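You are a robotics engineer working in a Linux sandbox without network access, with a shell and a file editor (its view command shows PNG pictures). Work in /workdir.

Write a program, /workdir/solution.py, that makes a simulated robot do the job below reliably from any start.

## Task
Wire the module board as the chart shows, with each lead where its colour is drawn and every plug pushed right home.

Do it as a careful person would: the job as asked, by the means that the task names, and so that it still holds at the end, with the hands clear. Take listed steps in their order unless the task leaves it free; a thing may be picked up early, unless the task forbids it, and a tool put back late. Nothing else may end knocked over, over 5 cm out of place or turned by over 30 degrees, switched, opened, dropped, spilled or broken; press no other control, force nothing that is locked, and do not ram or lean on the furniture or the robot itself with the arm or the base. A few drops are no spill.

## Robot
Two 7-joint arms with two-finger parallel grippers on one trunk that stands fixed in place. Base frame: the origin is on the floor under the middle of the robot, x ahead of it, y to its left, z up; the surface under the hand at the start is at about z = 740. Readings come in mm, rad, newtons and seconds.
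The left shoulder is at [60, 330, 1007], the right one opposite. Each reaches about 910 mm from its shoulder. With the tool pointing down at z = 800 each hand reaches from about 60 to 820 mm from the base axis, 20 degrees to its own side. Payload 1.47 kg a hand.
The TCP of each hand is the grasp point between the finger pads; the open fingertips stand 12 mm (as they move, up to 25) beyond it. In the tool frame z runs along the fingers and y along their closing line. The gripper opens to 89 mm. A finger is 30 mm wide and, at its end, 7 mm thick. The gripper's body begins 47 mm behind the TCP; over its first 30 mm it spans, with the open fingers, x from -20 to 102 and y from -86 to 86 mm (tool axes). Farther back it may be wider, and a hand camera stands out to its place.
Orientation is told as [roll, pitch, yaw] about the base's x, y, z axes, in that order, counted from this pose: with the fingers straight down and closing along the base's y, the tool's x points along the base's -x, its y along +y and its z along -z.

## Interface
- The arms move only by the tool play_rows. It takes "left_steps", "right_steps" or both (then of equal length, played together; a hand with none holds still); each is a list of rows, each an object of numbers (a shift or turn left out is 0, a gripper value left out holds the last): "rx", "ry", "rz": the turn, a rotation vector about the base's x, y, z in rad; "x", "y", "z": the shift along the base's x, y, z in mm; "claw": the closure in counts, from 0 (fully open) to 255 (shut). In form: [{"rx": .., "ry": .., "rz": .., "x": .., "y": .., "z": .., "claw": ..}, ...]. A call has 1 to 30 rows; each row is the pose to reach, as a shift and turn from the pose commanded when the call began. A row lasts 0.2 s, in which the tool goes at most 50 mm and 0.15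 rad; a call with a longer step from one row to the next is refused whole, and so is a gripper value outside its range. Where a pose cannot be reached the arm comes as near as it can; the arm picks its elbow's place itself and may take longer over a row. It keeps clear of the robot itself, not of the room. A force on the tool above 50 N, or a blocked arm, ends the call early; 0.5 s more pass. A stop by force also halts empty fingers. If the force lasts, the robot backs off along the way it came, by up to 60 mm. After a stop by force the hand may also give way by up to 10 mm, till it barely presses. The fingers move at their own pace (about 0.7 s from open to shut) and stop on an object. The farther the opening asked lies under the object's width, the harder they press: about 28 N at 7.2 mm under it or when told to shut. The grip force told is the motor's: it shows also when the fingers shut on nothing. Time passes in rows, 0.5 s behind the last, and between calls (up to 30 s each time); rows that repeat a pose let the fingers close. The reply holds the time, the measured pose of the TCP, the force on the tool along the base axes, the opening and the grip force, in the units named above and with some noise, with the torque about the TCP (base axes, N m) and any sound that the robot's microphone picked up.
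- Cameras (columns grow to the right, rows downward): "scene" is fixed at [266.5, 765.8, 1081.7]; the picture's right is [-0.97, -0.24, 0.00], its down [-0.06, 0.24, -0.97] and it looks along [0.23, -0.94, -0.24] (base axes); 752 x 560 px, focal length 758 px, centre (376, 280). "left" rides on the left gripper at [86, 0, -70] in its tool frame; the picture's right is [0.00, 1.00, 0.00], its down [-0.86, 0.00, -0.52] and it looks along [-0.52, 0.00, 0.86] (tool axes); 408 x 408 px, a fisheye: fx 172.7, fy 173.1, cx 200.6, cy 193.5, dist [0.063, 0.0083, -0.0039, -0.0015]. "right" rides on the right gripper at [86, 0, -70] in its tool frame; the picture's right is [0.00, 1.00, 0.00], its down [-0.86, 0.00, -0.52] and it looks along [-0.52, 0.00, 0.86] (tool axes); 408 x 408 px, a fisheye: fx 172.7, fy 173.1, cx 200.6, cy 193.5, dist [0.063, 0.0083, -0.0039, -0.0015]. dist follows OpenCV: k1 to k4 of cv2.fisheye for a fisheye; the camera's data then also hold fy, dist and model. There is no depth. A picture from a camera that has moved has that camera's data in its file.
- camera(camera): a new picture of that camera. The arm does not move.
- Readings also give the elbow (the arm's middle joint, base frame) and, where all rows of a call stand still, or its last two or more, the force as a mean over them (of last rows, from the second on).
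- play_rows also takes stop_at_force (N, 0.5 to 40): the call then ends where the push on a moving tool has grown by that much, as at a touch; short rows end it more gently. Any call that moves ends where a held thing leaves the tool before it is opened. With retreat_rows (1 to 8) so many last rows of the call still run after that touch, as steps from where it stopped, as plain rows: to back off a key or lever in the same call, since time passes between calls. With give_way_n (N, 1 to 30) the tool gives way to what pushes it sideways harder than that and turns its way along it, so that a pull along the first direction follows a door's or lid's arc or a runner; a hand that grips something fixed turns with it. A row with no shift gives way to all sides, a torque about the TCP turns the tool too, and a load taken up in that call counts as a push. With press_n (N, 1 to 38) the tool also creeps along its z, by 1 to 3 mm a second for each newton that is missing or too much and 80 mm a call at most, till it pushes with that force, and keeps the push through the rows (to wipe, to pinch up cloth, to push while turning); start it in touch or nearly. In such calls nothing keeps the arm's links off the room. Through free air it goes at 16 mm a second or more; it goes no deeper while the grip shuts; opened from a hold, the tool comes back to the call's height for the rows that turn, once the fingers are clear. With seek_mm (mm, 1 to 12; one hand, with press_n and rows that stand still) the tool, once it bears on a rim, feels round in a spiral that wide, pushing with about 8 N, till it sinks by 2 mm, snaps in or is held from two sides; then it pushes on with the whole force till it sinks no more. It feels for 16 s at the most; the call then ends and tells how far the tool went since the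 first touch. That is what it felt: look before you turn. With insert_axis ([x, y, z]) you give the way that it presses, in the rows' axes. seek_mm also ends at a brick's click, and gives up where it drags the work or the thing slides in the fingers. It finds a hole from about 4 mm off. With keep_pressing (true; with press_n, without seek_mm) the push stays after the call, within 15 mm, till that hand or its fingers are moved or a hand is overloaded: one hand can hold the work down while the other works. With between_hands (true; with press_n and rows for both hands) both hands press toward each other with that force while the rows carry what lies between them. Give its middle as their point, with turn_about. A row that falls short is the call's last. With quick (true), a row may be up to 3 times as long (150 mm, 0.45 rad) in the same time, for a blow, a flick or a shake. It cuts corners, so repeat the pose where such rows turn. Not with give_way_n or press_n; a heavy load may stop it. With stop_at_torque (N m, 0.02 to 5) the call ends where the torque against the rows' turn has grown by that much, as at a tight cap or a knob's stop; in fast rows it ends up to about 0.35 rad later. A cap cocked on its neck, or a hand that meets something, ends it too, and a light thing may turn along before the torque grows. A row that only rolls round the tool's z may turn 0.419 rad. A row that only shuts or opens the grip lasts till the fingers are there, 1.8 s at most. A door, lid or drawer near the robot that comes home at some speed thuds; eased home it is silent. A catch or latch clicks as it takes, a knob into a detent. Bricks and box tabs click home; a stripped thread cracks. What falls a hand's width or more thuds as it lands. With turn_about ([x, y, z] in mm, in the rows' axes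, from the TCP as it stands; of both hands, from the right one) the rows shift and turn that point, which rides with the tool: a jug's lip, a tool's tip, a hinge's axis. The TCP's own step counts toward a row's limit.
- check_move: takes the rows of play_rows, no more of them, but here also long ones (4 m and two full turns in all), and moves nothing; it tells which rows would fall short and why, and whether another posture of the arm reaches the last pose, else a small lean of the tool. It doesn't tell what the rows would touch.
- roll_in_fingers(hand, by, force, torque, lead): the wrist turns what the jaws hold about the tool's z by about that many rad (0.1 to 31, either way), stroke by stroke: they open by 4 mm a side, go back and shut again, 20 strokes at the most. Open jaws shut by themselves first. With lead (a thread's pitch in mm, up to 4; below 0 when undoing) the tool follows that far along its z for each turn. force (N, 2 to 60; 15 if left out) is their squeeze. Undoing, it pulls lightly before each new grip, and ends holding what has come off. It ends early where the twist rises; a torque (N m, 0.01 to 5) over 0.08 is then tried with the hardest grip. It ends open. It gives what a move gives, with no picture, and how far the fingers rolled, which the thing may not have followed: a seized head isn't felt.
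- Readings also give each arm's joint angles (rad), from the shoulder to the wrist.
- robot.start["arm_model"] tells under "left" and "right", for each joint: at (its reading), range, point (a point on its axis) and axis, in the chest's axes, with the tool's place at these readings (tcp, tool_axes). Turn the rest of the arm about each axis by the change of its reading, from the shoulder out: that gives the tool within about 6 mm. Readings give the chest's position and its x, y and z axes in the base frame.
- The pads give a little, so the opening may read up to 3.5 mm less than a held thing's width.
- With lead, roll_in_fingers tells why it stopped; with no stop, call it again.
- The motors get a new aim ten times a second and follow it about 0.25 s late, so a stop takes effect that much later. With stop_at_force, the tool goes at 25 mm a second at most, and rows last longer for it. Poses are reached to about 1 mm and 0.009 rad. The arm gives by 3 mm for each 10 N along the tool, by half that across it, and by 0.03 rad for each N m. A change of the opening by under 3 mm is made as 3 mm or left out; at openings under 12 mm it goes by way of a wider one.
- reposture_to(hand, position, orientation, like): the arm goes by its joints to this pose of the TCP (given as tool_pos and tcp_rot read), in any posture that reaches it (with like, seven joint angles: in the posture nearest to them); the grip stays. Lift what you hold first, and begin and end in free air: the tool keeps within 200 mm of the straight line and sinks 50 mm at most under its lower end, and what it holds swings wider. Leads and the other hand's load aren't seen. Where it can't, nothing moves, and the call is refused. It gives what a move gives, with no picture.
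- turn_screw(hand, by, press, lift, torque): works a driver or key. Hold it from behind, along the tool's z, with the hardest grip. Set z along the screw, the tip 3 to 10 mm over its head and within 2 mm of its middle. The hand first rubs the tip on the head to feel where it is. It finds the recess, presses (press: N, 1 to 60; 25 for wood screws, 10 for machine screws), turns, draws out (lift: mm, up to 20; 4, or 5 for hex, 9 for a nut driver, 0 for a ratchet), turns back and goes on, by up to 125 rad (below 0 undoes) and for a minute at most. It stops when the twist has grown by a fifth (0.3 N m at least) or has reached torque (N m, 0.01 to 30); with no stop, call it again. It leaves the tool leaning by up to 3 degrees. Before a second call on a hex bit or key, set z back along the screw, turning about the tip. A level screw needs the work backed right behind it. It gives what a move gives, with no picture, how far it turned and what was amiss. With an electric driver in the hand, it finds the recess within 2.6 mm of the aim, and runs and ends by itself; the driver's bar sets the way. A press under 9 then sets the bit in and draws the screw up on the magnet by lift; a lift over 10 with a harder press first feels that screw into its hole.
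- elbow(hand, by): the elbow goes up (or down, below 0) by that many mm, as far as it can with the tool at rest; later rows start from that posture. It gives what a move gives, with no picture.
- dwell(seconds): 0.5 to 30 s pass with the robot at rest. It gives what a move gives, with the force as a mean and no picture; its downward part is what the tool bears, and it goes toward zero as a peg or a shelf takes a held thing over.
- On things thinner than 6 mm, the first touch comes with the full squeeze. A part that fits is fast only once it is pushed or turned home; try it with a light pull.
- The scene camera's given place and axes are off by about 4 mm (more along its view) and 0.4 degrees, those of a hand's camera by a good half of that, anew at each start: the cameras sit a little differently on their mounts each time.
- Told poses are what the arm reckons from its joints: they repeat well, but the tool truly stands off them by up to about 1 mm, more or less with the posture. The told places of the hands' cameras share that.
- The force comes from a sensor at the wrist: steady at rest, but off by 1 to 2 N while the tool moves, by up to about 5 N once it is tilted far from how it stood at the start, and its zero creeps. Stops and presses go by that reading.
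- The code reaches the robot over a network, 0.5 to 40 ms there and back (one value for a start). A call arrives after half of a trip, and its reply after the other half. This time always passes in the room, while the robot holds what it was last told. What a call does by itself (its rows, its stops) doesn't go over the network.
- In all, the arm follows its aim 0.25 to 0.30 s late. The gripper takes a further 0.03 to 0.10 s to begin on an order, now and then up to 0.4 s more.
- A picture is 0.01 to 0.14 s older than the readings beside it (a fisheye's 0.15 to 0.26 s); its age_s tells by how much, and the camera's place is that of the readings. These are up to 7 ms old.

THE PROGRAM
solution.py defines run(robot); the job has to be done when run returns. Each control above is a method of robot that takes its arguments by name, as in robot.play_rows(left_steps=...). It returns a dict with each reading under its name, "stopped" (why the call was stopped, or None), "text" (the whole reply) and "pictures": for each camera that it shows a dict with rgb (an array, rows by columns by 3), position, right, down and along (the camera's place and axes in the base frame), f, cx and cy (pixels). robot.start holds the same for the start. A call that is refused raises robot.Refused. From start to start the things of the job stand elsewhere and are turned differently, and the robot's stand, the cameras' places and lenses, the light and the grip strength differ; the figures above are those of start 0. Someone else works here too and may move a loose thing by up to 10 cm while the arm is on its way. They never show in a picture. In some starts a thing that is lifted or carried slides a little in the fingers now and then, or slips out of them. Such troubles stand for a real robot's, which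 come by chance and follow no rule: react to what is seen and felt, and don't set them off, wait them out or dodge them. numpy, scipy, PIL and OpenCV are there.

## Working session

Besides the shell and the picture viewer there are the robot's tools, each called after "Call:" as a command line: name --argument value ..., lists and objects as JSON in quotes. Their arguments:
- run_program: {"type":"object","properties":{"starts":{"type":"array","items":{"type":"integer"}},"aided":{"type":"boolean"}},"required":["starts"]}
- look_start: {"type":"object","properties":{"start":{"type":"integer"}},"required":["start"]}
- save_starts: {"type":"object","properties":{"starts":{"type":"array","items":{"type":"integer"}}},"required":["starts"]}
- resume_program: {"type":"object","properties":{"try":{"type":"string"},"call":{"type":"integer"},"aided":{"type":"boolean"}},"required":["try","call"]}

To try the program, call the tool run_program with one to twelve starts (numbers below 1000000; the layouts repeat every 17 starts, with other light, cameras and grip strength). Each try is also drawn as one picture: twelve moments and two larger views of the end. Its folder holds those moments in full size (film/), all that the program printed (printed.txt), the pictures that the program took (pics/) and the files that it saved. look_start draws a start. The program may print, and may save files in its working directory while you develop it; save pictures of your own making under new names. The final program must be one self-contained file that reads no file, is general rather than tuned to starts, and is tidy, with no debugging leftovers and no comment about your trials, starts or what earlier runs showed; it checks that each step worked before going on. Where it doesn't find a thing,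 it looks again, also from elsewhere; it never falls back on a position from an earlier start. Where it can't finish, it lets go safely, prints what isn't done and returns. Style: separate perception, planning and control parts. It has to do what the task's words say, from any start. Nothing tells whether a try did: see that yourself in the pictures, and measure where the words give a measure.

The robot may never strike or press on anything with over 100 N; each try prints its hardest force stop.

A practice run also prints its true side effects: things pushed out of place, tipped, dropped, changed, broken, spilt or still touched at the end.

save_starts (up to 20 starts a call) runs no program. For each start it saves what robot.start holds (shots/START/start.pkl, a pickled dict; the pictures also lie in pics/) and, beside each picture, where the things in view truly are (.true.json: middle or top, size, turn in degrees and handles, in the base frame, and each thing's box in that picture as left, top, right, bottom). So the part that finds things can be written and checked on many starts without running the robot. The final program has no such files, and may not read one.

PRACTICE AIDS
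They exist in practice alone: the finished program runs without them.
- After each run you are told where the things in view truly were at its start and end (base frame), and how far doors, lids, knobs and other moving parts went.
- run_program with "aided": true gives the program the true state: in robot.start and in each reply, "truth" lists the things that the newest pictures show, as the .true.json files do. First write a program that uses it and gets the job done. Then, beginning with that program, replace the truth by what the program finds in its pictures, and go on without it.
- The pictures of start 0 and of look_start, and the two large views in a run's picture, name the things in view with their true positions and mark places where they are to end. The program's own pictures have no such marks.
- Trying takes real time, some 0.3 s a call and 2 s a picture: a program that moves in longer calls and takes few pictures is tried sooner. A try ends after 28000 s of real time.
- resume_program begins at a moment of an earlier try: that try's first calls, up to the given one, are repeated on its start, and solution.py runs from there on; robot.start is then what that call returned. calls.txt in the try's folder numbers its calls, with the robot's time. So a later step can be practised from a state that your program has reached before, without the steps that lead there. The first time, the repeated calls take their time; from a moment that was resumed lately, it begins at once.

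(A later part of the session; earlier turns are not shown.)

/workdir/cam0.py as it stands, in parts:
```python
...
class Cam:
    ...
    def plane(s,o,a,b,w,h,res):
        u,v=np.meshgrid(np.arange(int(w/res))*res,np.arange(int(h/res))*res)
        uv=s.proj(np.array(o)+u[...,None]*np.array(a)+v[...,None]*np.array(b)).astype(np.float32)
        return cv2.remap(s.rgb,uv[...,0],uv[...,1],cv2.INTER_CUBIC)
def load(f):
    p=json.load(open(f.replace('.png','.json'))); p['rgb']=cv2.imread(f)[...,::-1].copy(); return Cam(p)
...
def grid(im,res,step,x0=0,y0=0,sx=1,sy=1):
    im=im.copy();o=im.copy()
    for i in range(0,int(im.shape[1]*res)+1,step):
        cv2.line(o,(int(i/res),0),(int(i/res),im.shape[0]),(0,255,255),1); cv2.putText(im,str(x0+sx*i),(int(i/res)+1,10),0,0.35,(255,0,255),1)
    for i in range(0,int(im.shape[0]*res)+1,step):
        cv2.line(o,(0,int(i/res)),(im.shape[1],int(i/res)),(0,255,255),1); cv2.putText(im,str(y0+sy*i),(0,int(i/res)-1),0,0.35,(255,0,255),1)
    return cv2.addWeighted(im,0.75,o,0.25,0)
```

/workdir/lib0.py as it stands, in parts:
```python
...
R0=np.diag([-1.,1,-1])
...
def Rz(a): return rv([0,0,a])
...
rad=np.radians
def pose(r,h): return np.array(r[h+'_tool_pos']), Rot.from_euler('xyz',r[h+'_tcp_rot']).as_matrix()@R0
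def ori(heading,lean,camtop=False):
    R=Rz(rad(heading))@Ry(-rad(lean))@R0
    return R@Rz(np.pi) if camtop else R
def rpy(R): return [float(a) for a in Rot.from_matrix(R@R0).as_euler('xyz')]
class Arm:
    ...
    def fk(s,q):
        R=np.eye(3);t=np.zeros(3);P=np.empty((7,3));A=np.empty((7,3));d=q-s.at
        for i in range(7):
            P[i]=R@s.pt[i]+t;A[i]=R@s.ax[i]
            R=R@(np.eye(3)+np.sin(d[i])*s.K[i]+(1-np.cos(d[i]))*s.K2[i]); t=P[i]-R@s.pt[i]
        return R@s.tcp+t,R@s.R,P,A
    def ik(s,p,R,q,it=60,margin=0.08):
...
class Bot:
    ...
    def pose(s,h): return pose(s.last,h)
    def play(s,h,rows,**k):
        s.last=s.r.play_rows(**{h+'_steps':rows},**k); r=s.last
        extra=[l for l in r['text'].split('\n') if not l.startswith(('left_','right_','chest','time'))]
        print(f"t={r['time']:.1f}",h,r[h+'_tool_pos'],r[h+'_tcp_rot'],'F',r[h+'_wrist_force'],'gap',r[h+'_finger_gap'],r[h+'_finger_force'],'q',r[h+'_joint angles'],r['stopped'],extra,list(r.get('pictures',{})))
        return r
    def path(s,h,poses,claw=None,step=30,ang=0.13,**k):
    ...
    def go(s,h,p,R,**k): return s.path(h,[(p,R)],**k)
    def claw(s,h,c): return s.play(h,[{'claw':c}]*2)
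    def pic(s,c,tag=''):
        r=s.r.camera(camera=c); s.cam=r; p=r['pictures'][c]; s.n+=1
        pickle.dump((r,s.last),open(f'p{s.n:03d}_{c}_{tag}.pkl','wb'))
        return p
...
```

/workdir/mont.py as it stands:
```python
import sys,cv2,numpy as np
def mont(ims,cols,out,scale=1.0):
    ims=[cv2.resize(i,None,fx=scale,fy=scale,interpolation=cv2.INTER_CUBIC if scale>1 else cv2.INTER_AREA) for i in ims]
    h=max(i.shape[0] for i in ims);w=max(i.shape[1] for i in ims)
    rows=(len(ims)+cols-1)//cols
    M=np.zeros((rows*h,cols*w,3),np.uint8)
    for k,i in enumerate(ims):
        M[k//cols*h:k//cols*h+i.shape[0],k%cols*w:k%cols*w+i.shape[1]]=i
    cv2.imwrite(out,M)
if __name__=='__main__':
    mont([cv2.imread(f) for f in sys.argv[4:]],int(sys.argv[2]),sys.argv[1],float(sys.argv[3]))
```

Call:
run_program --starts '[0]'

```text
start 0: the program ran to its end; ended at 23 s after 23 calls; force stops 0; side effects: none; picture: runs/004_start0/film.png
truly, at the start (base frame, mm): red lead middle [431.0, 213.0, 743.0]; red plug middle [535.0, 213.0, 747.0], turned -103.0 degrees; red plug middle [524.0, 168.0, 747.0], turned -103.0 degrees; yellow lead middle [456.0, -147.0, 743.0]; yellow plug middle [559.0, -138.0, 747.0], turned -98.0 degrees; yellow plug middle [553.0, -184.0, 747.0], turned -98.0 degrees; green lead middle [430.0, -316.0, 743.0]; green plug middle [500.0, -241.0, 747.0], turned -56.0 degrees; green plug middle [526.0, -279.0, 747.0], turned -56.0 degrees; black lead middle [425.0, 76.0, 743.0]; black plug middle [521.0, 112.0, 747.0], turned -83.0 degrees; black plug middle [527.0, 66.0, 747.0], turned -83.0 degrees; blue lead middle [463.0, -2.0, 743.0]; blue plug middle [565.0, 8.0, 747.0], turned -97.0 degrees; blue plug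 middle [559.0, -37.0, 747.0], turned -97.0 degrees
truly, at the end (base frame, mm): red lead middle [431.0, 213.0, 743.0]; red plug middle [535.0, 213.0, 747.0], turned -103.0 degrees; red plug middle [524.0, 168.0, 747.0], turned -103.0 degrees; yellow lead middle [456.0, -147.0, 743.0]; yellow plug middle [559.0, -138.0, 747.0], turned -98.0 degrees; yellow plug middle [553.0, -184.0, 747.0], turned -98.0 degrees; green lead middle [430.0, -316.0, 743.0]; green plug middle [500.0, -241.0, 747.0], turned -56.0 degrees; green plug middle [526.0, -279.0, 747.0], turned -56.0 degrees; black lead middle [425.0, 76.0, 743.0]; black plug middle [521.0, 112.0, 747.0], turned -83.0 degrees; black plug middle [527.0, 66.0, 747.0], turned -83.0 degrees; blue lead middle [463.0, -2.0, 743.0]; blue plug middle [565.0, 8.0, 747.0], turned -97.0 degrees; blue plug middle [559.0, -37.0, 747.0], turned -97.0 degrees; spacer pillar middle [447.0, 475.0, 762.0], turned -90.0 degrees
ints allow a turn about the tool's z of: [0.0, -6.283]"] []
t=11.7 left [419.4, 308.8, 1013.5] [-0.204, -0.525, -0.848] F [0.1, -0.6, -2.2] gap 88.8 0.0 q [1.742, -2.018, -0.791, 2.358, -1.147, 1.888, -3.054] None ['left hand out of reach, approached as far as the arm can: row 1 (row 1: joint 2, 7 at its end (1 is at the shoulder); short by 18.0 mm and 0.122 rad)', "left joints allow a turn about the tool's z of: [0.0, -6.283]"] []
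t=12.6 left [419.3, 308.8, 1013.5] [-0.204, -0.525, -0.848] F [0.4, -0.9, -2.1] gap 88.8 0.1 q [1.742, -2.018, -0.791, 2.358, -1.147, 1.888, -3.054] None ["left joints allow a turn about the tool's z of: [0.0, -6.283]"] []
t=13.9 right [399.8, 100.3, 899.6] [-0.002, 0.002, 0.0] F [-0.1, -0.1, 0.0] gap 36.4 0.1 q [1.583, 0.436, -0.784, 1.81, 0.353, 1.044, -2.478] None ["right joints allow a turn about the tool's z of: [5.934, -0.698]"] []
t=14.7 left [418.8, 307.5, 1013.6] [-0.204, -0.525, -0.857] F [0.3, -0.5, -2.0] gap 88.8 0.1 q [1.745, -2.016, -0.791, 2.356, -1.143, 1.888, -3.06] None ['left hand out of reach, approached as far as the arm can: row 1 (row 1: joint 2, 7 at its end (1 is at the shoulder); short by 4.0 mm and 0.105 rad)', "left joints allow a turn about the tool's z of: [0.0, -6.283]"] []
t=18.7 right [399.0, 50.0, 900.2] [0.002, -0.005, 1.57] F [0.2, 0.0, 0.1] gap 36.4 0.0 q [-0.248, 1.559, 1.916, 1.881, -1.449, 1.888, -3.058] None ["right joints allow a turn about the tool's z of: [6.283, 0.0]"] []
t=20.4 right [399.8, 50.5, 900.1] [0.002, -0.005, 1.572] F [0.2, -0.1, 0.2] gap 36.4 0.0 q [-0.248, 1.557, 1.915, 1.878, -1.449, 1.888, -3.061] None ["right joints allow a turn about the tool's z of: [6.283, 0.0]"] []
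t=21.3 left [418.2, 305.7, 1013.7] [-0.208, -0.531, -0.855] F [0.4, -1.3, -1.8] gap 88.8 0.0 q [1.744, -2.021, -0.791, 2.361, -1.143, 1.885, -3.058] None ['left hand out of reach, approached as far as the arm can: row 1 (row 1: joint 2, 7 at its end (1 is at the shoulder); short by 19.0 mm and 0.122 rad)', "left joints allow a turn about the tool's z of: [0.0, -6.283]"] []
t=22.3 left [418.2, 305.8, 1013.4] [-0.209, -0.532, -0.855] F [0.1, -0.7, -1.9] gap 88.8 0.1 q [1.744, -2.023, -0.791, 2.361, -1.143, 1.883, -3.058] None ["left joints allow a turn about the tool's z of: [0.0, -6.283]"] []
t=23.4 right [400.0, 49.3, 900.2] [0.002, -0.005, 1.572] F [0.3, 0.0, 0.1] gap 13.6 0.0 q [-0.25, 1.557, 1.915, 1.88, -1.447, 1.888, -3.061] None ["right joints allow a turn about the tool's z of: [6.283, 0.0]"] []
```

```bash
cd /workdir; cat >> lib0.py <<'E'
def solve(arm,p,R,q7=None):
    sols=[]
    sg=1 if arm.h=='left' else -1
    p=np.array(p,float)
    w=p-250*R[:,2]; az=np.arctan2(w[1]-sg*330,w[0]-60)
    for sw in (0,0.5,-0.5):
      for q5 in (0,):
        for s7 in ((-2.2,0,2.2) if q7 is None else (q7,)):
            q=np.array([-sg*az+sw,0.2,-sw,1.8,q5,0.9,s7])
            q,n=arm.ik(p,R,q,it=80,margin=0.12)
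            if n<0.5:
                el=arm.fk(q)[2][3]
                m=np.minimum(q-arm.rng[:,0],arm.rng[:,1]-q)
                sols.append((-el[2]/100+np.sum(np.maximum(0,0.6-m)**2)*10+0.1*abs(q[4]),q))
    sols.sort(key=lambda a:a[0]); return sols[0][1] if sols else None
def jump(b,h,p,R,q7=None):
    arm=Arm(b.r.start,h); q=solve(arm,p,R,q7); print('jump to',np.round(q,2))
    r=b.last=b.r.reposture_to(hand=h,position=[float(a) for a in p],orientation=rpy(R),like=[float(a) for a in q])
    print(f"t={r['time']:.1f}",h,r[h+'_tool_pos'],r[h+'_tcp_rot'],'q',r[h+'_joint angles'],r['stopped'])
E
cat > e2.py <<'E'
def run(robot):
    b=Bot(robot)
    def still(h): b.play(h,[{},{}])
    b.go('left',[451,330,1030],R0)
    b.go('right',[480,0,900],R0,claw=215); still('right')
    jump(b,'left',[480,220,960],ori(-90,50)); still('left'); b.pic('left')
    b.go('left',[480,130,935],ori(-90,55),claw=0); still('left'); b.pic('left')
    b.claw('right',150); b.pic('left')
    b.go('left',[480,250,960],ori(-90,50),claw=0)
    jump(b,'right',[480,0,900],ori(-90,0)); still('right'); b.pic('left'); b.pic('scene')
    b.go('left',[480,170,935],ori(-90,55),claw=0); still('left'); b.pic('left')
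    b.claw('right',215); b.pic('left'); b.pic('scene')
E
cat lib0.py e2.py > solution.py; cat > t.py <<'E'
from lib0 import *
st=pickle.load(open('shots/0/start.pkl','rb'))
for h in ('left','right'):
    a=Arm(st,h); print(np.round(a.fk(np.zeros(7))[2]),np.round(a.fk(np.zeros(7))[3],2),a.fk(np.zeros(7))[:2])
a=Arm(st,'left');print(solve(a,[480,220,960],ori(-90,50)))
a=Arm(st,'right');print(solve(a,[480,0,900],ori(-90,0)))
for h in ('left','right'):
  a=Arm(st,h)
  for x in (590,660,740):
    print(h,x)
    for y in (-330,-200,-100,0,100,200,300):
        q=solve(a,[x,y,800],ori(0,60,True),0); q2=solve(a,[x-100,y,770],ori(0,30))
        print('  ',y,None if q is None else np.round(q,2),None if q2 is None else np.round(q2,2))
E
python3 t.py
```

```text
[[  60.  330. 1007.]
 [  60.  330. 1007.]
 [  60.  330. 1300.]
 [ 113.  330. 1300.]
 [  35.  330. 1643.]
 [  35.  330. 1643.]
 [ -41.  330. 1740.]] [[ 0.  0. -1.]
 [ 0.  1.  0.]
 [ 0. -0. -1.]
 [ 0.  1. -0.]
 [-0.  0. -1.]
 [-0.  1. -0.]
 [-0. -0. -1.]] (array([ -40.85023959,  330.28980975, 1889.42983921]), array([[-9.99999998e-01,  5.46761162e-05,  6.70793651e-06],
       [-5.46760929e-05, -9.99999998e-01,  3.46134646e-06],
       [ 6.70812576e-06,  3.46097970e-06,  1.00000000e+00]]))
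[[  60. -330. 1007.]
 [  60. -330. 1007.]
 [  60. -330. 1300.]
 [ 113. -330. 1300.]
 [  35. -330. 1643.]
 [  35. -330. 1643.]
 [ -41. -330. 1740.]] [[ 0.  0.  1.]
 [ 0.  1.  0.]
 [ 0. -0.  1.]
 [ 0.  1. -0.]
 [-0.  0.  1.]
 [ 0.  1. -0.]
 [-0.  0.  1.]] (array([ -41.10935247, -329.72532071, 1889.3453709 ]), array([[-9.99999964e-01, -2.59636085e-04, -7.20722463e-05],
       [ 2.59631759e-04, -9.99999964e-01,  6.00249162e-05],
       [-7.20878284e-05,  6.00062018e-05,  9.99999996e-01]]))
[ 0.35538089 -0.03565445 -0.49181526  2.26614762  0.9111053   1.24283922
  0.97133472]
[ 0.59069893  0.27879492  0.08192801  1.88691512 -0.02663287  0.97724445
 -0.88695821]
left 590
   -330 None None
   -200 [ 1.26  1.02 -0.49  1.38 -1.16  0.53  2.06] [ 1.19  0.83 -0.27  1.56 -0.48  0.54 -1.72]
   -100 [ 1.4   0.9  -0.75  1.73 -1.42  0.3   2.38] [ 0.9   0.6  -0.07  1.91 -0.94  0.44 -1.46]
   0 [ 0.89  0.58 -0.22  1.99 -2.03  0.59  2.62] [ 0.81  0.44 -0.15  2.18 -1.18  0.28 -1.34]
   100 [ 1.28  0.87 -0.64  2.32  0.56 -0.7   0.43] [ 0.44  0.33  0.01  2.34 -1.59  0.22 -1.16]
   200 [ 0.31  0.7   0.14  2.43  0.46 -1.07 -0.1 ] [-0.1   0.27  0.3   2.43 -1.97  0.17 -1.05]
   300 [ 0.11  0.67 -0.01  2.53  0.1  -1.11  0.01] [-0.41  0.27  0.34  2.41 -2.41  0.06 -0.85]
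left 660
   -330 None None
   -200 [ 1.12  1.18 -0.5   1.11 -0.98  0.49  1.85] [ 1.06  0.96 -0.24  1.32 -0.41  0.59 -1.88]
   -100 [ 1.28  1.07 -0.82  1.52 -1.16  0.18  2.15] [ 1.01  0.74 -0.29  1.75 -0.55  0.36 -1.83]
   0 [ 1.47  1.22 -1.03  1.94  0.07 -0.28  1.15] [ 0.67  0.56 -0.09  1.99 -1.04  0.28 -1.57]
   100 [ 1.3   1.08 -0.92  2.14  0.13 -0.55  0.91] [ 0.55  0.46 -0.19  2.17 -1.3   0.12 -1.47]
   200 [ 0.66  0.79 -0.34  2.24  0.3  -0.83  0.21] [ 0.8   0.45 -0.55  2.45 -0.27 -0.22 -2.51]
   300 [ 0.19  0.74 -0.12  2.3   0.06 -0.93  0.08] [ 0.43  0.42 -0.49  2.49 -0.62 -0.31 -2.47]
left 740
   -330 None None
   -200 None [ 0.91  1.2  -0.2   0.89 -0.31  0.73 -2.07]
   -100 [ 1.03  1.2  -0.71  1.2  -0.88  0.2   1.81] [ 0.85  0.9  -0.22  1.45 -0.42  0.44 -2.04]
   0 [ 1.2   1.27 -0.99  1.62 -0.15 -0.2   1.27] [ 0.77  0.74 -0.26  1.78 -0.51  0.23 -2.06]
   100 [ 1.    1.09 -0.71  1.82  0.29 -0.45  0.57] [ 0.65  0.63 -0.31  2.   -0.56  0.06 -2.15]
   200 [ 0.6   0.92 -0.39  1.94  0.23 -0.65  0.27] [ 0.46  0.57 -0.29  2.14 -0.52 -0.07 -2.37]
   300 [ 0.06  0.85  0.02  2.    0.11 -0.75 -0.05] [ 0.08  0.53 -0.14  2.17 -0.75 -0.12 -2.4 ]
right 590
   -330 [-0.    0.67 -0.    2.54 -0.   -1.11  0.  ] [ 0.59  0.29 -0.44  2.4   2.49  0.04  0.86]
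   -200 [ 0.31  0.7   0.14  2.43  0.46 -1.07 -0.1 ] [-0.1   0.27  0.3   2.43 -1.97  0.17 -1.05]
   -100 [ 1.28  0.87 -0.64  2.33  0.56 -0.7   0.43] [ 0.44  0.33  0.    2.34 -1.59  0.22 -1.16]
   0 [ 0.88  0.58 -0.22  1.99 -2.03  0.59  2.62] [ 0.81  0.44 -0.15  2.18 -1.18  0.28 -1.34]
   100 [ 1.4   0.9  -0.75  1.73 -1.42  0.3   2.38] [ 0.9   0.6  -0.07  1.91 -0.94  0.44 -1.46]
   200 [ 1.26  1.02 -0.49  1.38 -1.16  0.53  2.06] [ 1.19  0.83 -0.27  1.56 -0.49  0.54 -1.72]
   300 [ 1.15  1.4  -0.34  0.63 -0.86  0.82  1.69] [ 1.19  1.18 -0.23  0.91 -0.34  0.86 -1.82]
right 660
   -330 [-0.    0.73  0.    2.3  -0.   -0.94 -0.  ] [ 0.41  0.46 -0.61  2.43 -0.96 -0.36 -2.21]
   -200 [ 0.65  0.79 -0.34  2.24  0.3  -0.83  0.21] [ 0.8   0.45 -0.55  2.45 -0.27 -0.22 -2.51]
   -100 [ 1.3   1.08 -0.92  2.14  0.13 -0.55  0.9 ] [ 1.05  0.54 -0.61  2.3  -0.28 -0.08 -2.28]
   0 [ 1.47  1.22 -1.03  1.94  0.07 -0.28  1.15] [ 0.67  0.56 -0.09  1.99 -1.04  0.28 -1.57]
   100 [ 1.28  1.07 -0.82  1.52 -1.16  0.18  2.15] [ 1.01  0.74 -0.29  1.75 -0.55  0.36 -1.83]
   200 [ 1.12  1.18 -0.5   1.11 -0.98  0.49  1.85] [ 1.06  0.96 -0.24  1.33 -0.41  0.59 -1.88]
   300 None None
right 740
   -330 [-0.    0.84  0.    2.   -0.   -0.75 -0.  ] [ 0.05  0.53  0.07  2.18  0.77 -0.12  2.46]
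   -200 [ 0.6   0.92 -0.39  1.94  0.23 -0.65  0.26] [ 0.46  0.57 -0.29  2.14 -0.52 -0.07 -2.37]
   -100 [ 1.    1.09 -0.71  1.82  0.29 -0.45  0.57] [ 0.65  0.63 -0.31  2.   -0.56  0.06 -2.15]
   0 [ 1.2   1.26 -0.99  1.62 -0.15 -0.2   1.27] [ 0.77  0.74 -0.26  1.78 -0.51  0.23 -2.06]
   100 [ 1.03  1.2  -0.71  1.2  -0.88  0.2   1.81] [ 0.85  0.9  -0.22  1.46 -0.43  0.44 -2.04]
   200 None [ 0.91  1.2  -0.2   0.89 -0.31  0.73 -2.07]
   300 None None
```

Call:
run_program --starts '[0]'

```text
start 0: the program ran to its end; ended at 24 s after 22 calls; force stops 0; side effects: none; picture: runs/005_start0/film.png
truly, at the start (base frame, mm): red lead middle [431.0, 213.0, 743.0]; red plug middle [535.0, 213.0, 747.0], turned -103.0 degrees; red plug middle [524.0, 168.0, 747.0], turned -103.0 degrees; yellow lead middle [456.0, -147.0, 743.0]; yellow plug middle [559.0, -138.0, 747.0], turned -98.0 degrees; yellow plug middle [553.0, -184.0, 747.0], turned -98.0 degrees; green lead middle [430.0, -316.0, 743.0]; green plug middle [500.0, -241.0, 747.0], turned -56.0 degrees; green plug middle [526.0, -279.0, 747.0], turned -56.0 degrees; black lead middle [425.0, 76.0, 743.0]; black plug middle [521.0, 112.0, 747.0], turned -83.0 degrees; black plug middle [527.0, 66.0, 747.0], turned -83.0 degrees; blue lead middle [463.0, -2.0, 743.0]; blue plug middle [565.0, 8.0, 747.0], turned -97.0 degrees; blue plug middle [559.0, -37.0, 747.0], turned -97.0 degrees
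truly, at the end (base frame, mm): red lead middle [431.0, 213.0, 743.0]; red plug middle [535.0, 213.0, 747.0], turned -103.0 degrees; red plug middle [524.0, 168.0, 747.0], turned -103.0 degrees; yellow lead middle [456.0, -147.0, 743.0]; yellow plug middle [559.0, -138.0, 747.0], turned -98.0 degrees; yellow plug middle [553.0, -184.0, 747.0], turned -98.0 degrees; green lead middle [430.0, -316.0, 743.0]; green plug middle [500.0, -241.0, 747.0], turned -56.0 degrees; green plug middle [526.0, -279.0, 747.0], turned -56.0 degrees; black lead middle [425.0, 76.0, 743.0]; black plug middle [521.0, 112.0, 747.0], turned -83.0 degrees; black plug middle [527.0, 66.0, 747.0], turned -83.0 degrees; blue lead middle [463.0, -2.0, 743.0]; blue plug middle [565.0, 8.0, 747.0], turned -97.0 degrees; blue plug middle [559.0, -37.0, 747.0], turned -97.0 degrees; wiring chart middle [875.0, -161.0, 873.0], turned -92.0 degrees
[480.0, 0.5, 899.3] [0.003, 0.0, 0.0] F [-0.1, -0.2, 0.1] gap 13.6 0.1 q [1.491, 0.436, -0.935, 1.873, 0.41, 1.035, -2.758] None ["right joints allow a turn about the tool's z of: [6.283, -0.349]"] []
jump to [ 0.36 -0.04 -0.49  2.27  0.91  1.24  0.97]
t=10.7 left [479.6, 220.6, 960.1] [-0.005, -0.876, -1.569] q [0.239, -0.031, -0.38, 2.262, 0.915, 1.253, 0.969] None
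t=11.6 left [479.5, 220.5, 960.1] [-0.004, -0.876, -1.571] F [-0.1, -0.8, -3.9] gap 88.8 0.2 q [0.239, -0.031, -0.38, 2.264, 0.915, 1.253, 0.967] None ["left joints allow a turn about the tool's z of: [4.014, -2.094]"] []
t=13.0 left [480.5, 129.5, 934.9] [-0.004, -0.956, -1.569] F [0.2, -0.9, -4.6] gap 88.8 0.0 q [0.335, 0.031, -0.267, 2.313, 1.147, 1.119, 0.922] None ["left joints allow a turn about the tool's z of: [3.84, -2.094]"] []
t=13.9 left [480.3, 129.6, 934.8] [-0.002, -0.955, -1.569] F [0.1, -0.7, -4.3] gap 88.8 0.0 q [0.335, 0.031, -0.267, 2.313, 1.147, 1.119, 0.92] None ["left joints allow a turn about the tool's z of: [3.84, -2.094]"] []
t=15.1 right [480.0, 0.5, 899.3] [0.003, 0.0, 0.0] F [0.1, -0.1, 0.1] gap 36.4 0.1 q [1.491, 0.436, -0.935, 1.873, 0.41, 1.035, -2.756] None ["right joints allow a turn about the tool's z of: [6.283, -0.349]"] []
t=16.6 left [479.5, 250.0, 960.3] [0.006, -0.878, -1.571] F [0.0, -1.0, -3.9] gap 88.8 0.0 q [0.182, -0.017, -0.401, 2.244, 0.888, 1.302, 0.929] None ["left joints allow a turn about the tool's z of: [3.84, -2.094]"] []
jump to [ 0.59  0.28  0.08  1.89 -0.03  0.98 -0.89]
t=19.5 right [480.1, 0.6, 900.4] [0.0, -0.002, -1.573] q [0.62, 0.279, 0.052, 1.885, -0.019, 0.979, -0.888] None
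t=20.4 right [480.1, 0.4, 900.1] [0.0, -0.002, -1.573] F [-0.1, -0.1, 0.0] gap 36.4 0.0 q [0.62, 0.279, 0.052, 1.885, -0.017, 0.977, -0.89] None ["right joints allow a turn about the tool's z of: [4.014, -2.269]"] []
t=21.6 left [480.4, 169.8, 934.8] [0.0, -0.955, -1.574] F [-0.1, -0.6, -4.2] gap 88.8 0.0 q [0.264, 0.031, -0.305, 2.306, 1.084, 1.192, 0.887] None ["left joints allow a turn about the tool's z of: [3.84, -2.094]"] []
t=22.5 left [480.6, 169.9, 934.8] [0.001, -0.955, -1.574] F [0.0, -0.7, -4.4] gap 88.8 0.1 q [0.264, 0.033, -0.305, 2.306, 1.084, 1.192, 0.885] None ["left joints allow a turn about the tool's z of: [3.84, -2.094]"] []
t=23.9 right [480.2, 0.1, 900.1] [0.0, -0.002, -1.573] F [-0.1, -0.2, 0.0] gap 13.6 0.1 q [0.62, 0.279, 0.052, 1.885, -0.017, 0.977, -0.89] None ["right joints allow a turn about the tool's z of: [4.014, -2.269]"] []
```

```bash
cd /workdir; ls runs/005_start0/pics/*png; cat > t.py <<'E'
from cam0 import *
from mont import mont
import glob
fs=sorted(glob.glob('runs/005_start0/pics/*left.png'))[1:]
c=[load(f) for f in fs]
ims=[]
for i in (0,1,2,5):
    ims.append(grid(c[i].plane([580,0,1090],[-1,0,0],[0,0,-1],230,230,0.25),0.25,20,-100,-190,1,1)[...,::-1])
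mont(ims,2,'v/a.png')
E
python3 t.py
```

```text
runs/005_start0/pics/000_left.png
runs/005_start0/pics/000_right.png
runs/005_start0/pics/000_scene.png
runs/005_start0/pics/008_left.png
runs/005_start0/pics/011_left.png
runs/005_start0/pics/013_left.png
runs/005_start0/pics/018_left.png
runs/005_start0/pics/019_scene.png
runs/005_start0/pics/022_left.png
runs/005_start0/pics/024_left.png
runs/005_start0/pics/025_scene.png
```

View /workdir/v/a.png

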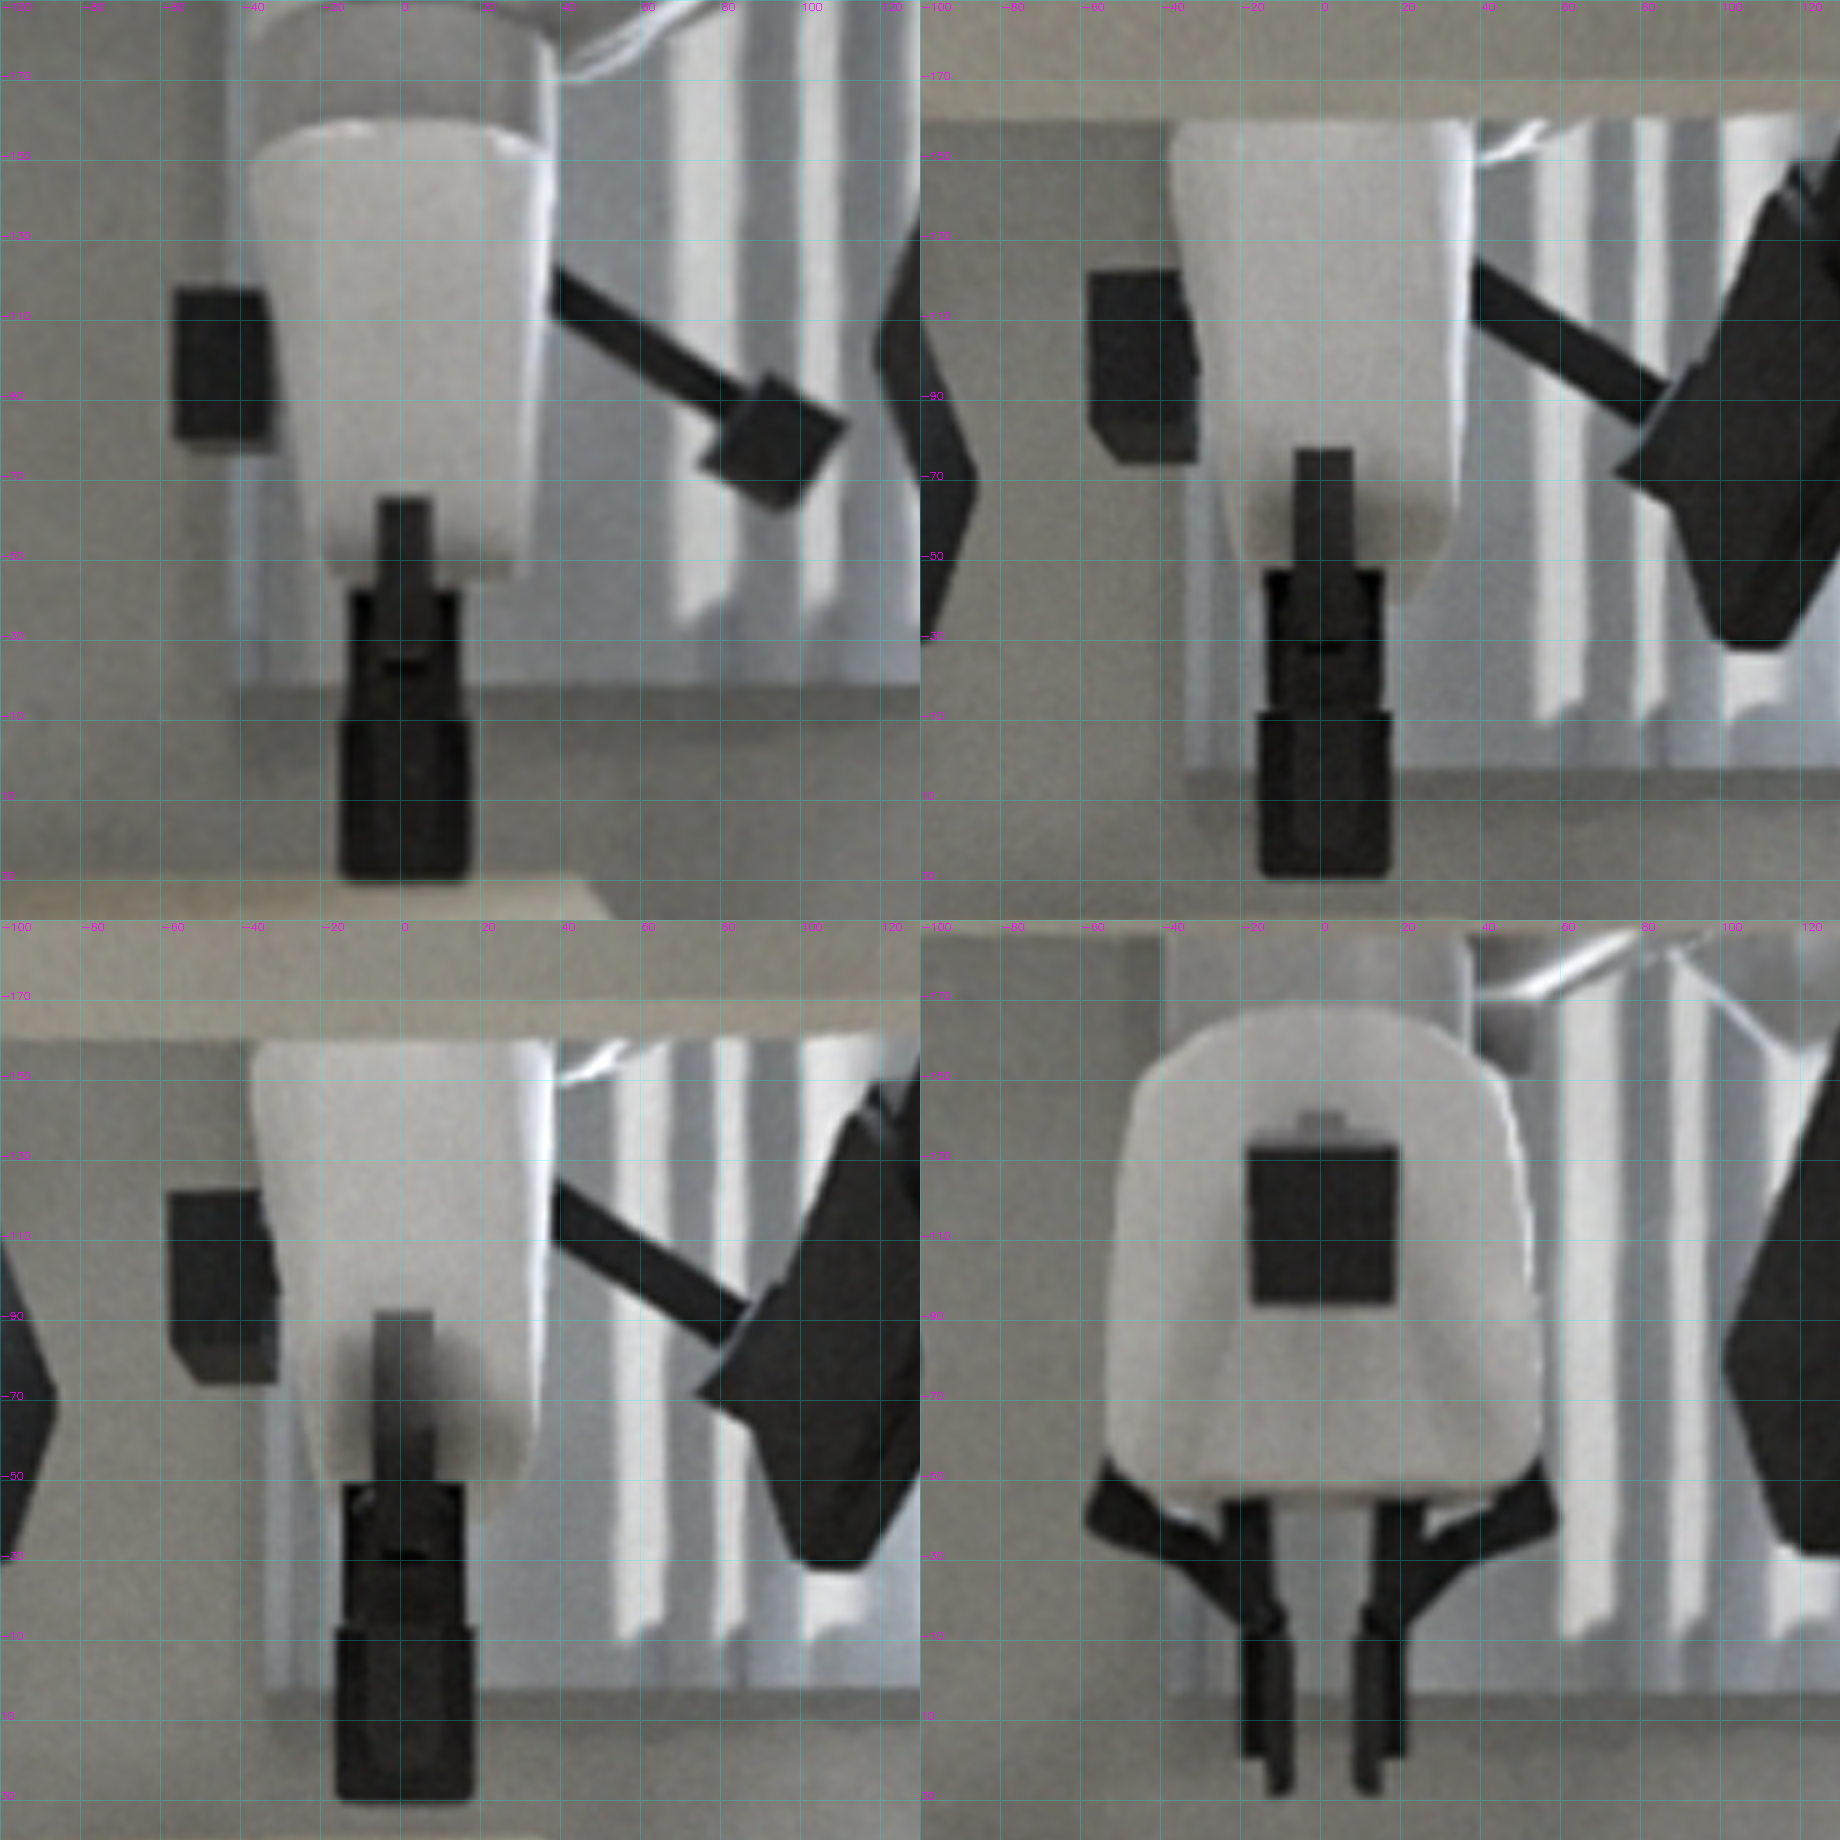

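```bash
cd /workdir; cat > e3.py <<'E'
SOCK=[np.array([659.5+(7-i)*0.3,177-50*i,772.]) for i in range(10)]
AL=30
def grasp_pose(c,hd,al=AL):
    R=ori(hd,al); n=Rz(rad(hd))[:,0]
    corner=np.array(c,float)-16*n; corner[2]=741.5
    return corner-R@np.array([15,0,26.]),R
def plugs(b,col):
    b.pic('scene'); return [t for t in b.cam['truth'] if t['name']==col+' plug']
def do(b,h,c,hd,sock,sg,hd2=0):
    p,R=grasp_pose(c,hd)
    jump(b,h,p+[0,0,100],R)
    b.go(h,p+[0,0,30],R,claw=165); b.play(h,[{},{}]); b.go(h,p+[0,0,30],R)
    b.go(h,p,R,step=10,stop_at_force=8); b.claw(h,255); b.pic(h); b.pic('scene')
    p,Rg=b.pose(h)
    cin=Rg.T@(np.array(c)-p)
    P=[(p+[0,0,40],R)]
    c0=np.array(c)+[0,0,60]; c1=sock+[-20,0,70]
    for t in np.linspace(0,1,25):
        Rt=ori(hd+(hd2-hd)*t,AL+(90-2*AL)*t)@Rz(sg*np.pi*t); P.append((c0+(c1-c0)*t-Rt@cin,Rt))
    b.path(h,P[:14],ang=0.145); b.pic('scene'); b.path(h,P[14:],ang=0.145); b.pic('scene')
    Rt=P[-1][1]
    b.go(h,sock+[0,0,33]-Rt@cin,Rt); b.go(h,sock+[0,0,33]-Rt@cin,Rt); b.play(h,[{},{}]); b.pic(h); b.pic('scene'); print([t for t in b.cam['truth'] if t['name'].endswith('plug') and t['centre'][2]>760])
    b.play(h,[{}]*5,press_n=25,seek_mm=4,insert_axis=[0,0,-1]); b.pic(h)
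    b.pic('scene'); print([t for t in b.cam['truth'] if t['name'].endswith('plug') and t['centre'][2]>760])
    b.claw(h,165)
    p,R=b.pose(h); b.go(h,p-70*R[:,2],R); b.pic(h); b.pic('scene')
    b.go(h,p-70*R[:,2]+[-60,0,60],R); b.pic('scene')
def run(robot):
    b=Bot(robot)
    b.go('left',[451,330,1030],R0)
    do(b,'right',[559,-138,747],-8,SOCK[4],-1)
E
cat lib0.py e3.py > solution.py
```

```text
(no output)
```

Call:
run_program --starts '[0]' --aided true

```text
start 0: the program ran to its end; ended at 41 s after 27 calls; force stops 0; side effects: none; picture: runs/006_start0/film.png
truly, at the start (base frame, mm): red lead middle [431.0, 213.0, 743.0]; red plug middle [535.0, 213.0, 747.0], turned -103.0 degrees; red plug middle [524.0, 168.0, 747.0], turned -103.0 degrees; yellow lead middle [456.0, -147.0, 743.0]; yellow plug middle [559.0, -138.0, 747.0], turned -98.0 degrees; yellow plug middle [553.0, -184.0, 747.0], turned -98.0 degrees; green lead middle [430.0, -316.0, 743.0]; green plug middle [500.0, -241.0, 747.0], turned -56.0 degrees; green plug middle [526.0, -279.0, 747.0], turned -56.0 degrees; black lead middle [425.0, 76.0, 743.0]; black plug middle [521.0, 112.0, 747.0], turned -83.0 degrees; black plug middle [527.0, 66.0, 747.0], turned -83.0 degrees; blue lead middle [463.0, -2.0, 743.0]; blue plug middle [565.0, 8.0, 747.0], turned -97.0 degrees; blue plug middle [559.0, -37.0, 747.0], turned -97.0 degrees
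truly, at the end (base frame, mm): red lead middle [431.0, 213.0, 743.0]; red plug middle [535.0, 213.0, 747.0], turned -103.0 degrees; red plug middle [524.0, 168.0, 747.0], turned -103.0 degrees; yellow lead middle [639.0, -119.0, 771.0]; yellow plug middle [702.0, 1.0, 788.0], turned 17.0 degrees; yellow plug middle [614.0, -269.0, 750.0], turned 178.0 degrees; green lead middle [430.0, -316.0, 743.0]; green plug middle [500.0, -241.0, 747.0], turned -56.0 degrees; green plug middle [526.0, -279.0, 747.0], turned -56.0 degrees; black lead middle [425.0, 76.0, 743.0]; black plug middle [521.0, 112.0, 747.0], turned -83.0 degrees; black plug middle [527.0, 66.0, 747.0], turned -83.0 degrees; blue lead middle [463.0, -2.0, 743.0]; blue plug middle [565.0, 8.0, 747.0], turned -97.0 degrees; blue plug middle [559.0, -37.0, 747.0], turned -97.0 degrees; spacer pillar middle [447.0, 475.0, 762.0], turned -90.0 degrees
, -0.2, -0.1] gap 14.0 27.9 q [1.065, 0.487, -0.716, 2.342, -0.787, -0.03, -1.731] None ["right joints allow a turn about the tool's z of: [6.283, -1.745]"] []
t=13.6 right [578.5, -80.1, 845.2] [-0.784, -0.003, 1.499] F [0.4, -0.1, -0.6] gap 14.0 27.8 q [1.091, 0.398, -0.667, 2.152, -1.55, 0.18, -2.604] None ["right joints allow a turn about the tool's z of: [6.283, -0.349]"] []
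t=16.7 right [615.8, -22.5, 858.2] [0.009, 1.049, -3.133] F [0.9, 0.3, -0.3] gap 14.0 28.3 q [1.545, 0.939, -1.166, 1.82, -2.224, -0.051, -3.079] None ["right joints allow a turn about the tool's z of: [6.283, -0.873]"] []
t=17.7 right [635.6, -23.5, 820.7] [0.005, 1.049, -3.134] F [1.0, 0.5, 0.4] gap 14.0 28.4 q [1.438, 1.018, -1.068, 1.726, -2.318, -0.016, -2.944] None ["right joints allow a turn about the tool's z of: [6.283, -0.873]"] []
t=18.4 right [635.5, -23.7, 820.7] [-0.011, 1.047, 3.134] F [0.6, -0.1, 0.4] gap 14.0 27.9 q [1.44, 1.021, -1.068, 1.719, -2.363, -0.019, -2.89] None ["right joints allow a turn about the tool's z of: [6.283, -0.873]"] []
t=19.4 right [635.6, -23.6, 820.8] [-0.011, 1.047, 3.133] F [0.8, 0.1, 0.0] gap 14.0 27.8 q [1.438, 1.021, -1.066, 1.719, -2.363, -0.019, -2.89] None ["right joints allow a turn about the tool's z of: [6.283, -0.873]"] []
[{'name': 'yellow plug', 'centre': [660.0, -24.0, 804.0], 'size': [14.0, 14.0, 56.0], 'yaw': 89.0, 'tilt': 1, 'foot_top_z': [776.0, 832.0]}]
t=36.5 right [635.6, -23.1, 819.9] [0.0, 1.052, 3.115] F [-0.4, -3.7, 8.3] gap 14.0 27.1 q [1.471, 1.093, -1.133, 1.696, -2.288, -0.075, -2.887] None ["right joints allow a turn about the tool's z of: [6.283, -1.047]", 'the right tool went since the first touch: [-0.1, 0.7, -0.9]'] []
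[{'name': 'yellow plug', 'centre': [661.0, -24.0, 804.0], 'size': [14.0, 14.0, 56.0], 'yaw': 87.0, 'tilt': 3, 'foot_top_z': [776.0, 832.0]}]
t=38.4 right [635.4, -23.5, 820.0] [0.0, 1.052, 3.115] F [1.0, 0.2, -0.1] gap 31.2 0.0 q [1.471, 1.087, -1.129, 1.7, -2.292, -0.072, -2.887] None ["right joints allow a turn about the tool's z of: [6.283, -1.047]"] []
t=39.6 right [573.2, -18.7, 849.0] [-0.012, 1.042, 3.097] F [0.9, 0.3, 0.4] gap 31.2 0.1 q [1.721, 1.059, -1.267, 1.861, -2.409, -0.14, -2.712] None ["right joints allow a turn about the tool's z of: [6.283, -1.047]"] []
t=40.8 right [514.4, -22.1, 915.4] [-0.004, 1.052, 3.107] F [1.0, 0.2, 0.1] gap 30.8 0.0 q [2.0, 1.014, -1.494, 2.007, -2.471, -0.257, -2.684] None ["right joints allow a turn about the tool's z of: [6.283, -0.873]"] []
```

View /workdir/runs/006_start0/film.png

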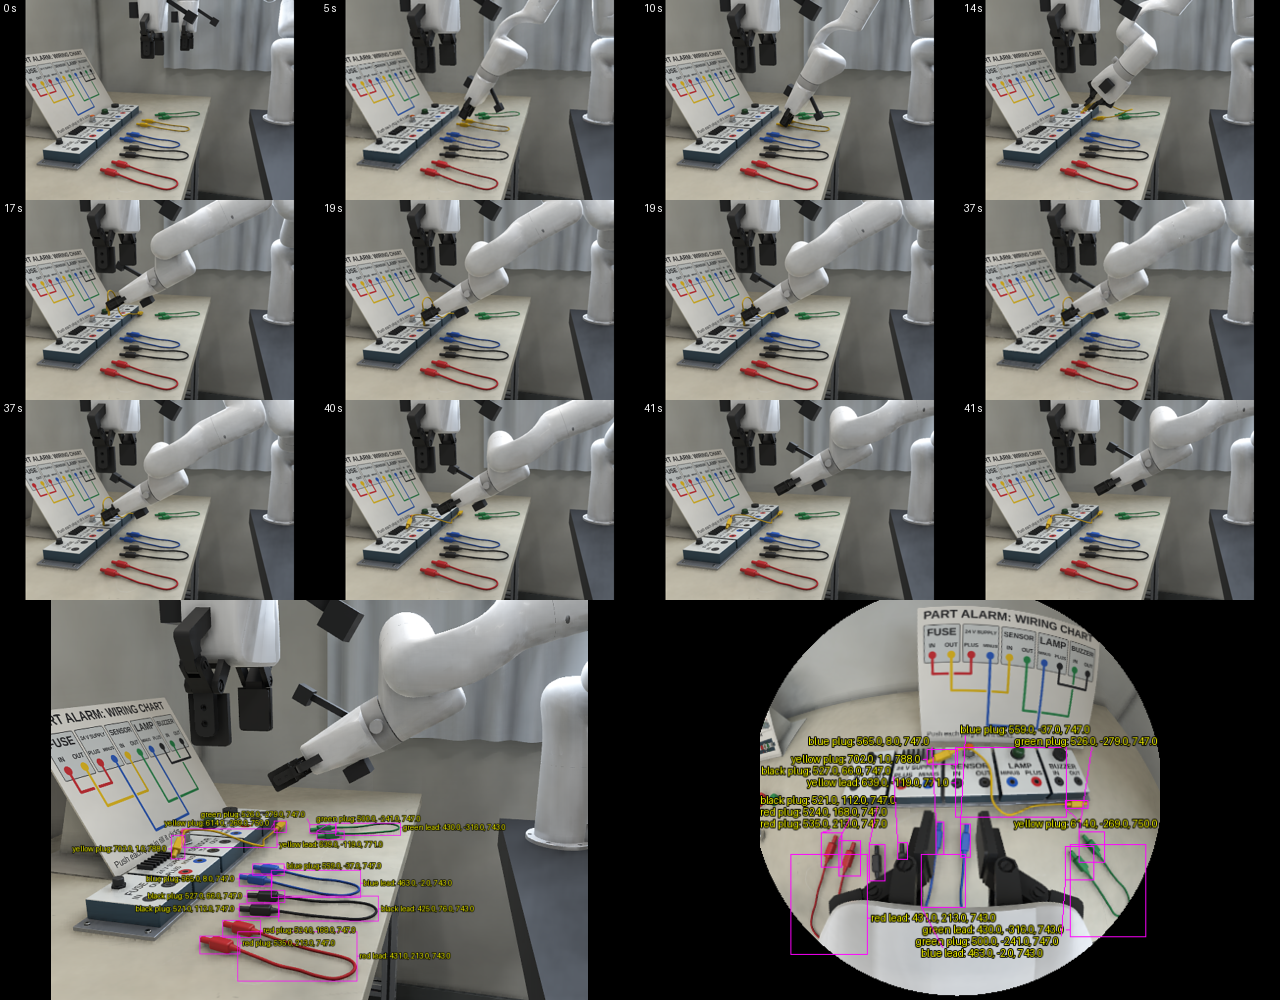

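```bash
cd /workdir; python3 mont.py v/a.png 3 0.85 $(ls runs/006_start0/pics/*scene.png | sed -n 2,7p);  python3 mont.py v/b.png 4 1.2 $(ls runs/006_start0/pics/*right.png | sed -n 2,7p); python3 mont.py v/a.png 1 1 v/a.png v/b.png; cut -c1-150 runs/006_start0/printed.txt | head -12
```

```text
t=2.2 left [451.2, 330.1, 1028.8] [-0.001, 0.004, 0.0] F [0.2, 0.0, -0.3] gap 88.8 0.1 q [0.328, -0.307, -0.288, 2.162, -0.087, 1.279, -3.065] None ["
jump to [ 1.06  0.14 -0.66  2.36 -0.71  0.28 -1.94]
t=4.2 right [543.5, -135.9, 871.9] [-0.004, -0.525, -0.138] q [1.066, 0.141, -0.672, 2.36, -0.709, 0.286, -1.936] None
t=5.3 right [542.8, -135.1, 801.6] [0.006, -0.524, -0.143] F [0.5, -0.1, 0.0] gap 32.0 0.1 q [1.054, 0.372, -0.696, 2.361, -0.773, 0.059, -1.789] None
t=6.2 right [542.3, -135.4, 801.3] [0.005, -0.522, -0.143] F [0.4, -0.4, -0.2] gap 31.6 0.1 q [1.054, 0.372, -0.696, 2.361, -0.775, 0.059, -1.789] Non
t=7.0 right [543.6, -136.3, 801.3] [-0.003, -0.526, -0.138] F [0.4, -0.2, -0.7] gap 31.6 0.0 q [1.059, 0.377, -0.7, 2.356, -0.778, 0.065, -1.787] None
t=8.7 right [543.3, -135.8, 772.0] [0.004, -0.52, -0.141] F [0.5, -0.1, -0.1] gap 31.6 0.1 q [1.065, 0.487, -0.716, 2.342, -0.787, -0.03, -1.73] None 
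t=10.1 right [543.2, -135.8, 771.9] [0.004, -0.52, -0.141] F [0.4, -0.2, -0.1] gap 14.0 27.9 q [1.065, 0.487, -0.716, 2.342, -0.787, -0.03, -1.731] No
t=13.6 right [578.5, -80.1, 845.2] [-0.784, -0.003, 1.499] F [0.4, -0.1, -0.6] gap 14.0 27.8 q [1.091, 0.398, -0.667, 2.152, -1.55, 0.18, -2.604] None
t=16.7 right [615.8, -22.5, 858.2] [0.009, 1.049, -3.133] F [0.9, 0.3, -0.3] gap 14.0 28.3 q [1.545, 0.939, -1.166, 1.82, -2.224, -0.051, -3.079] None
t=17.7 right [635.6, -23.5, 820.7] [0.005, 1.049, -3.134] F [1.0, 0.5, 0.4] gap 14.0 28.4 q [1.438, 1.018, -1.068, 1.726, -2.318, -0.016, -2.944] None
t=18.4 right [635.5, -23.7, 820.7] [-0.011, 1.047, 3.134] F [0.6, -0.1, 0.4] gap 14.0 27.9 q [1.44, 1.021, -1.068, 1.719, -2.363, -0.019, -2.89] None 
```

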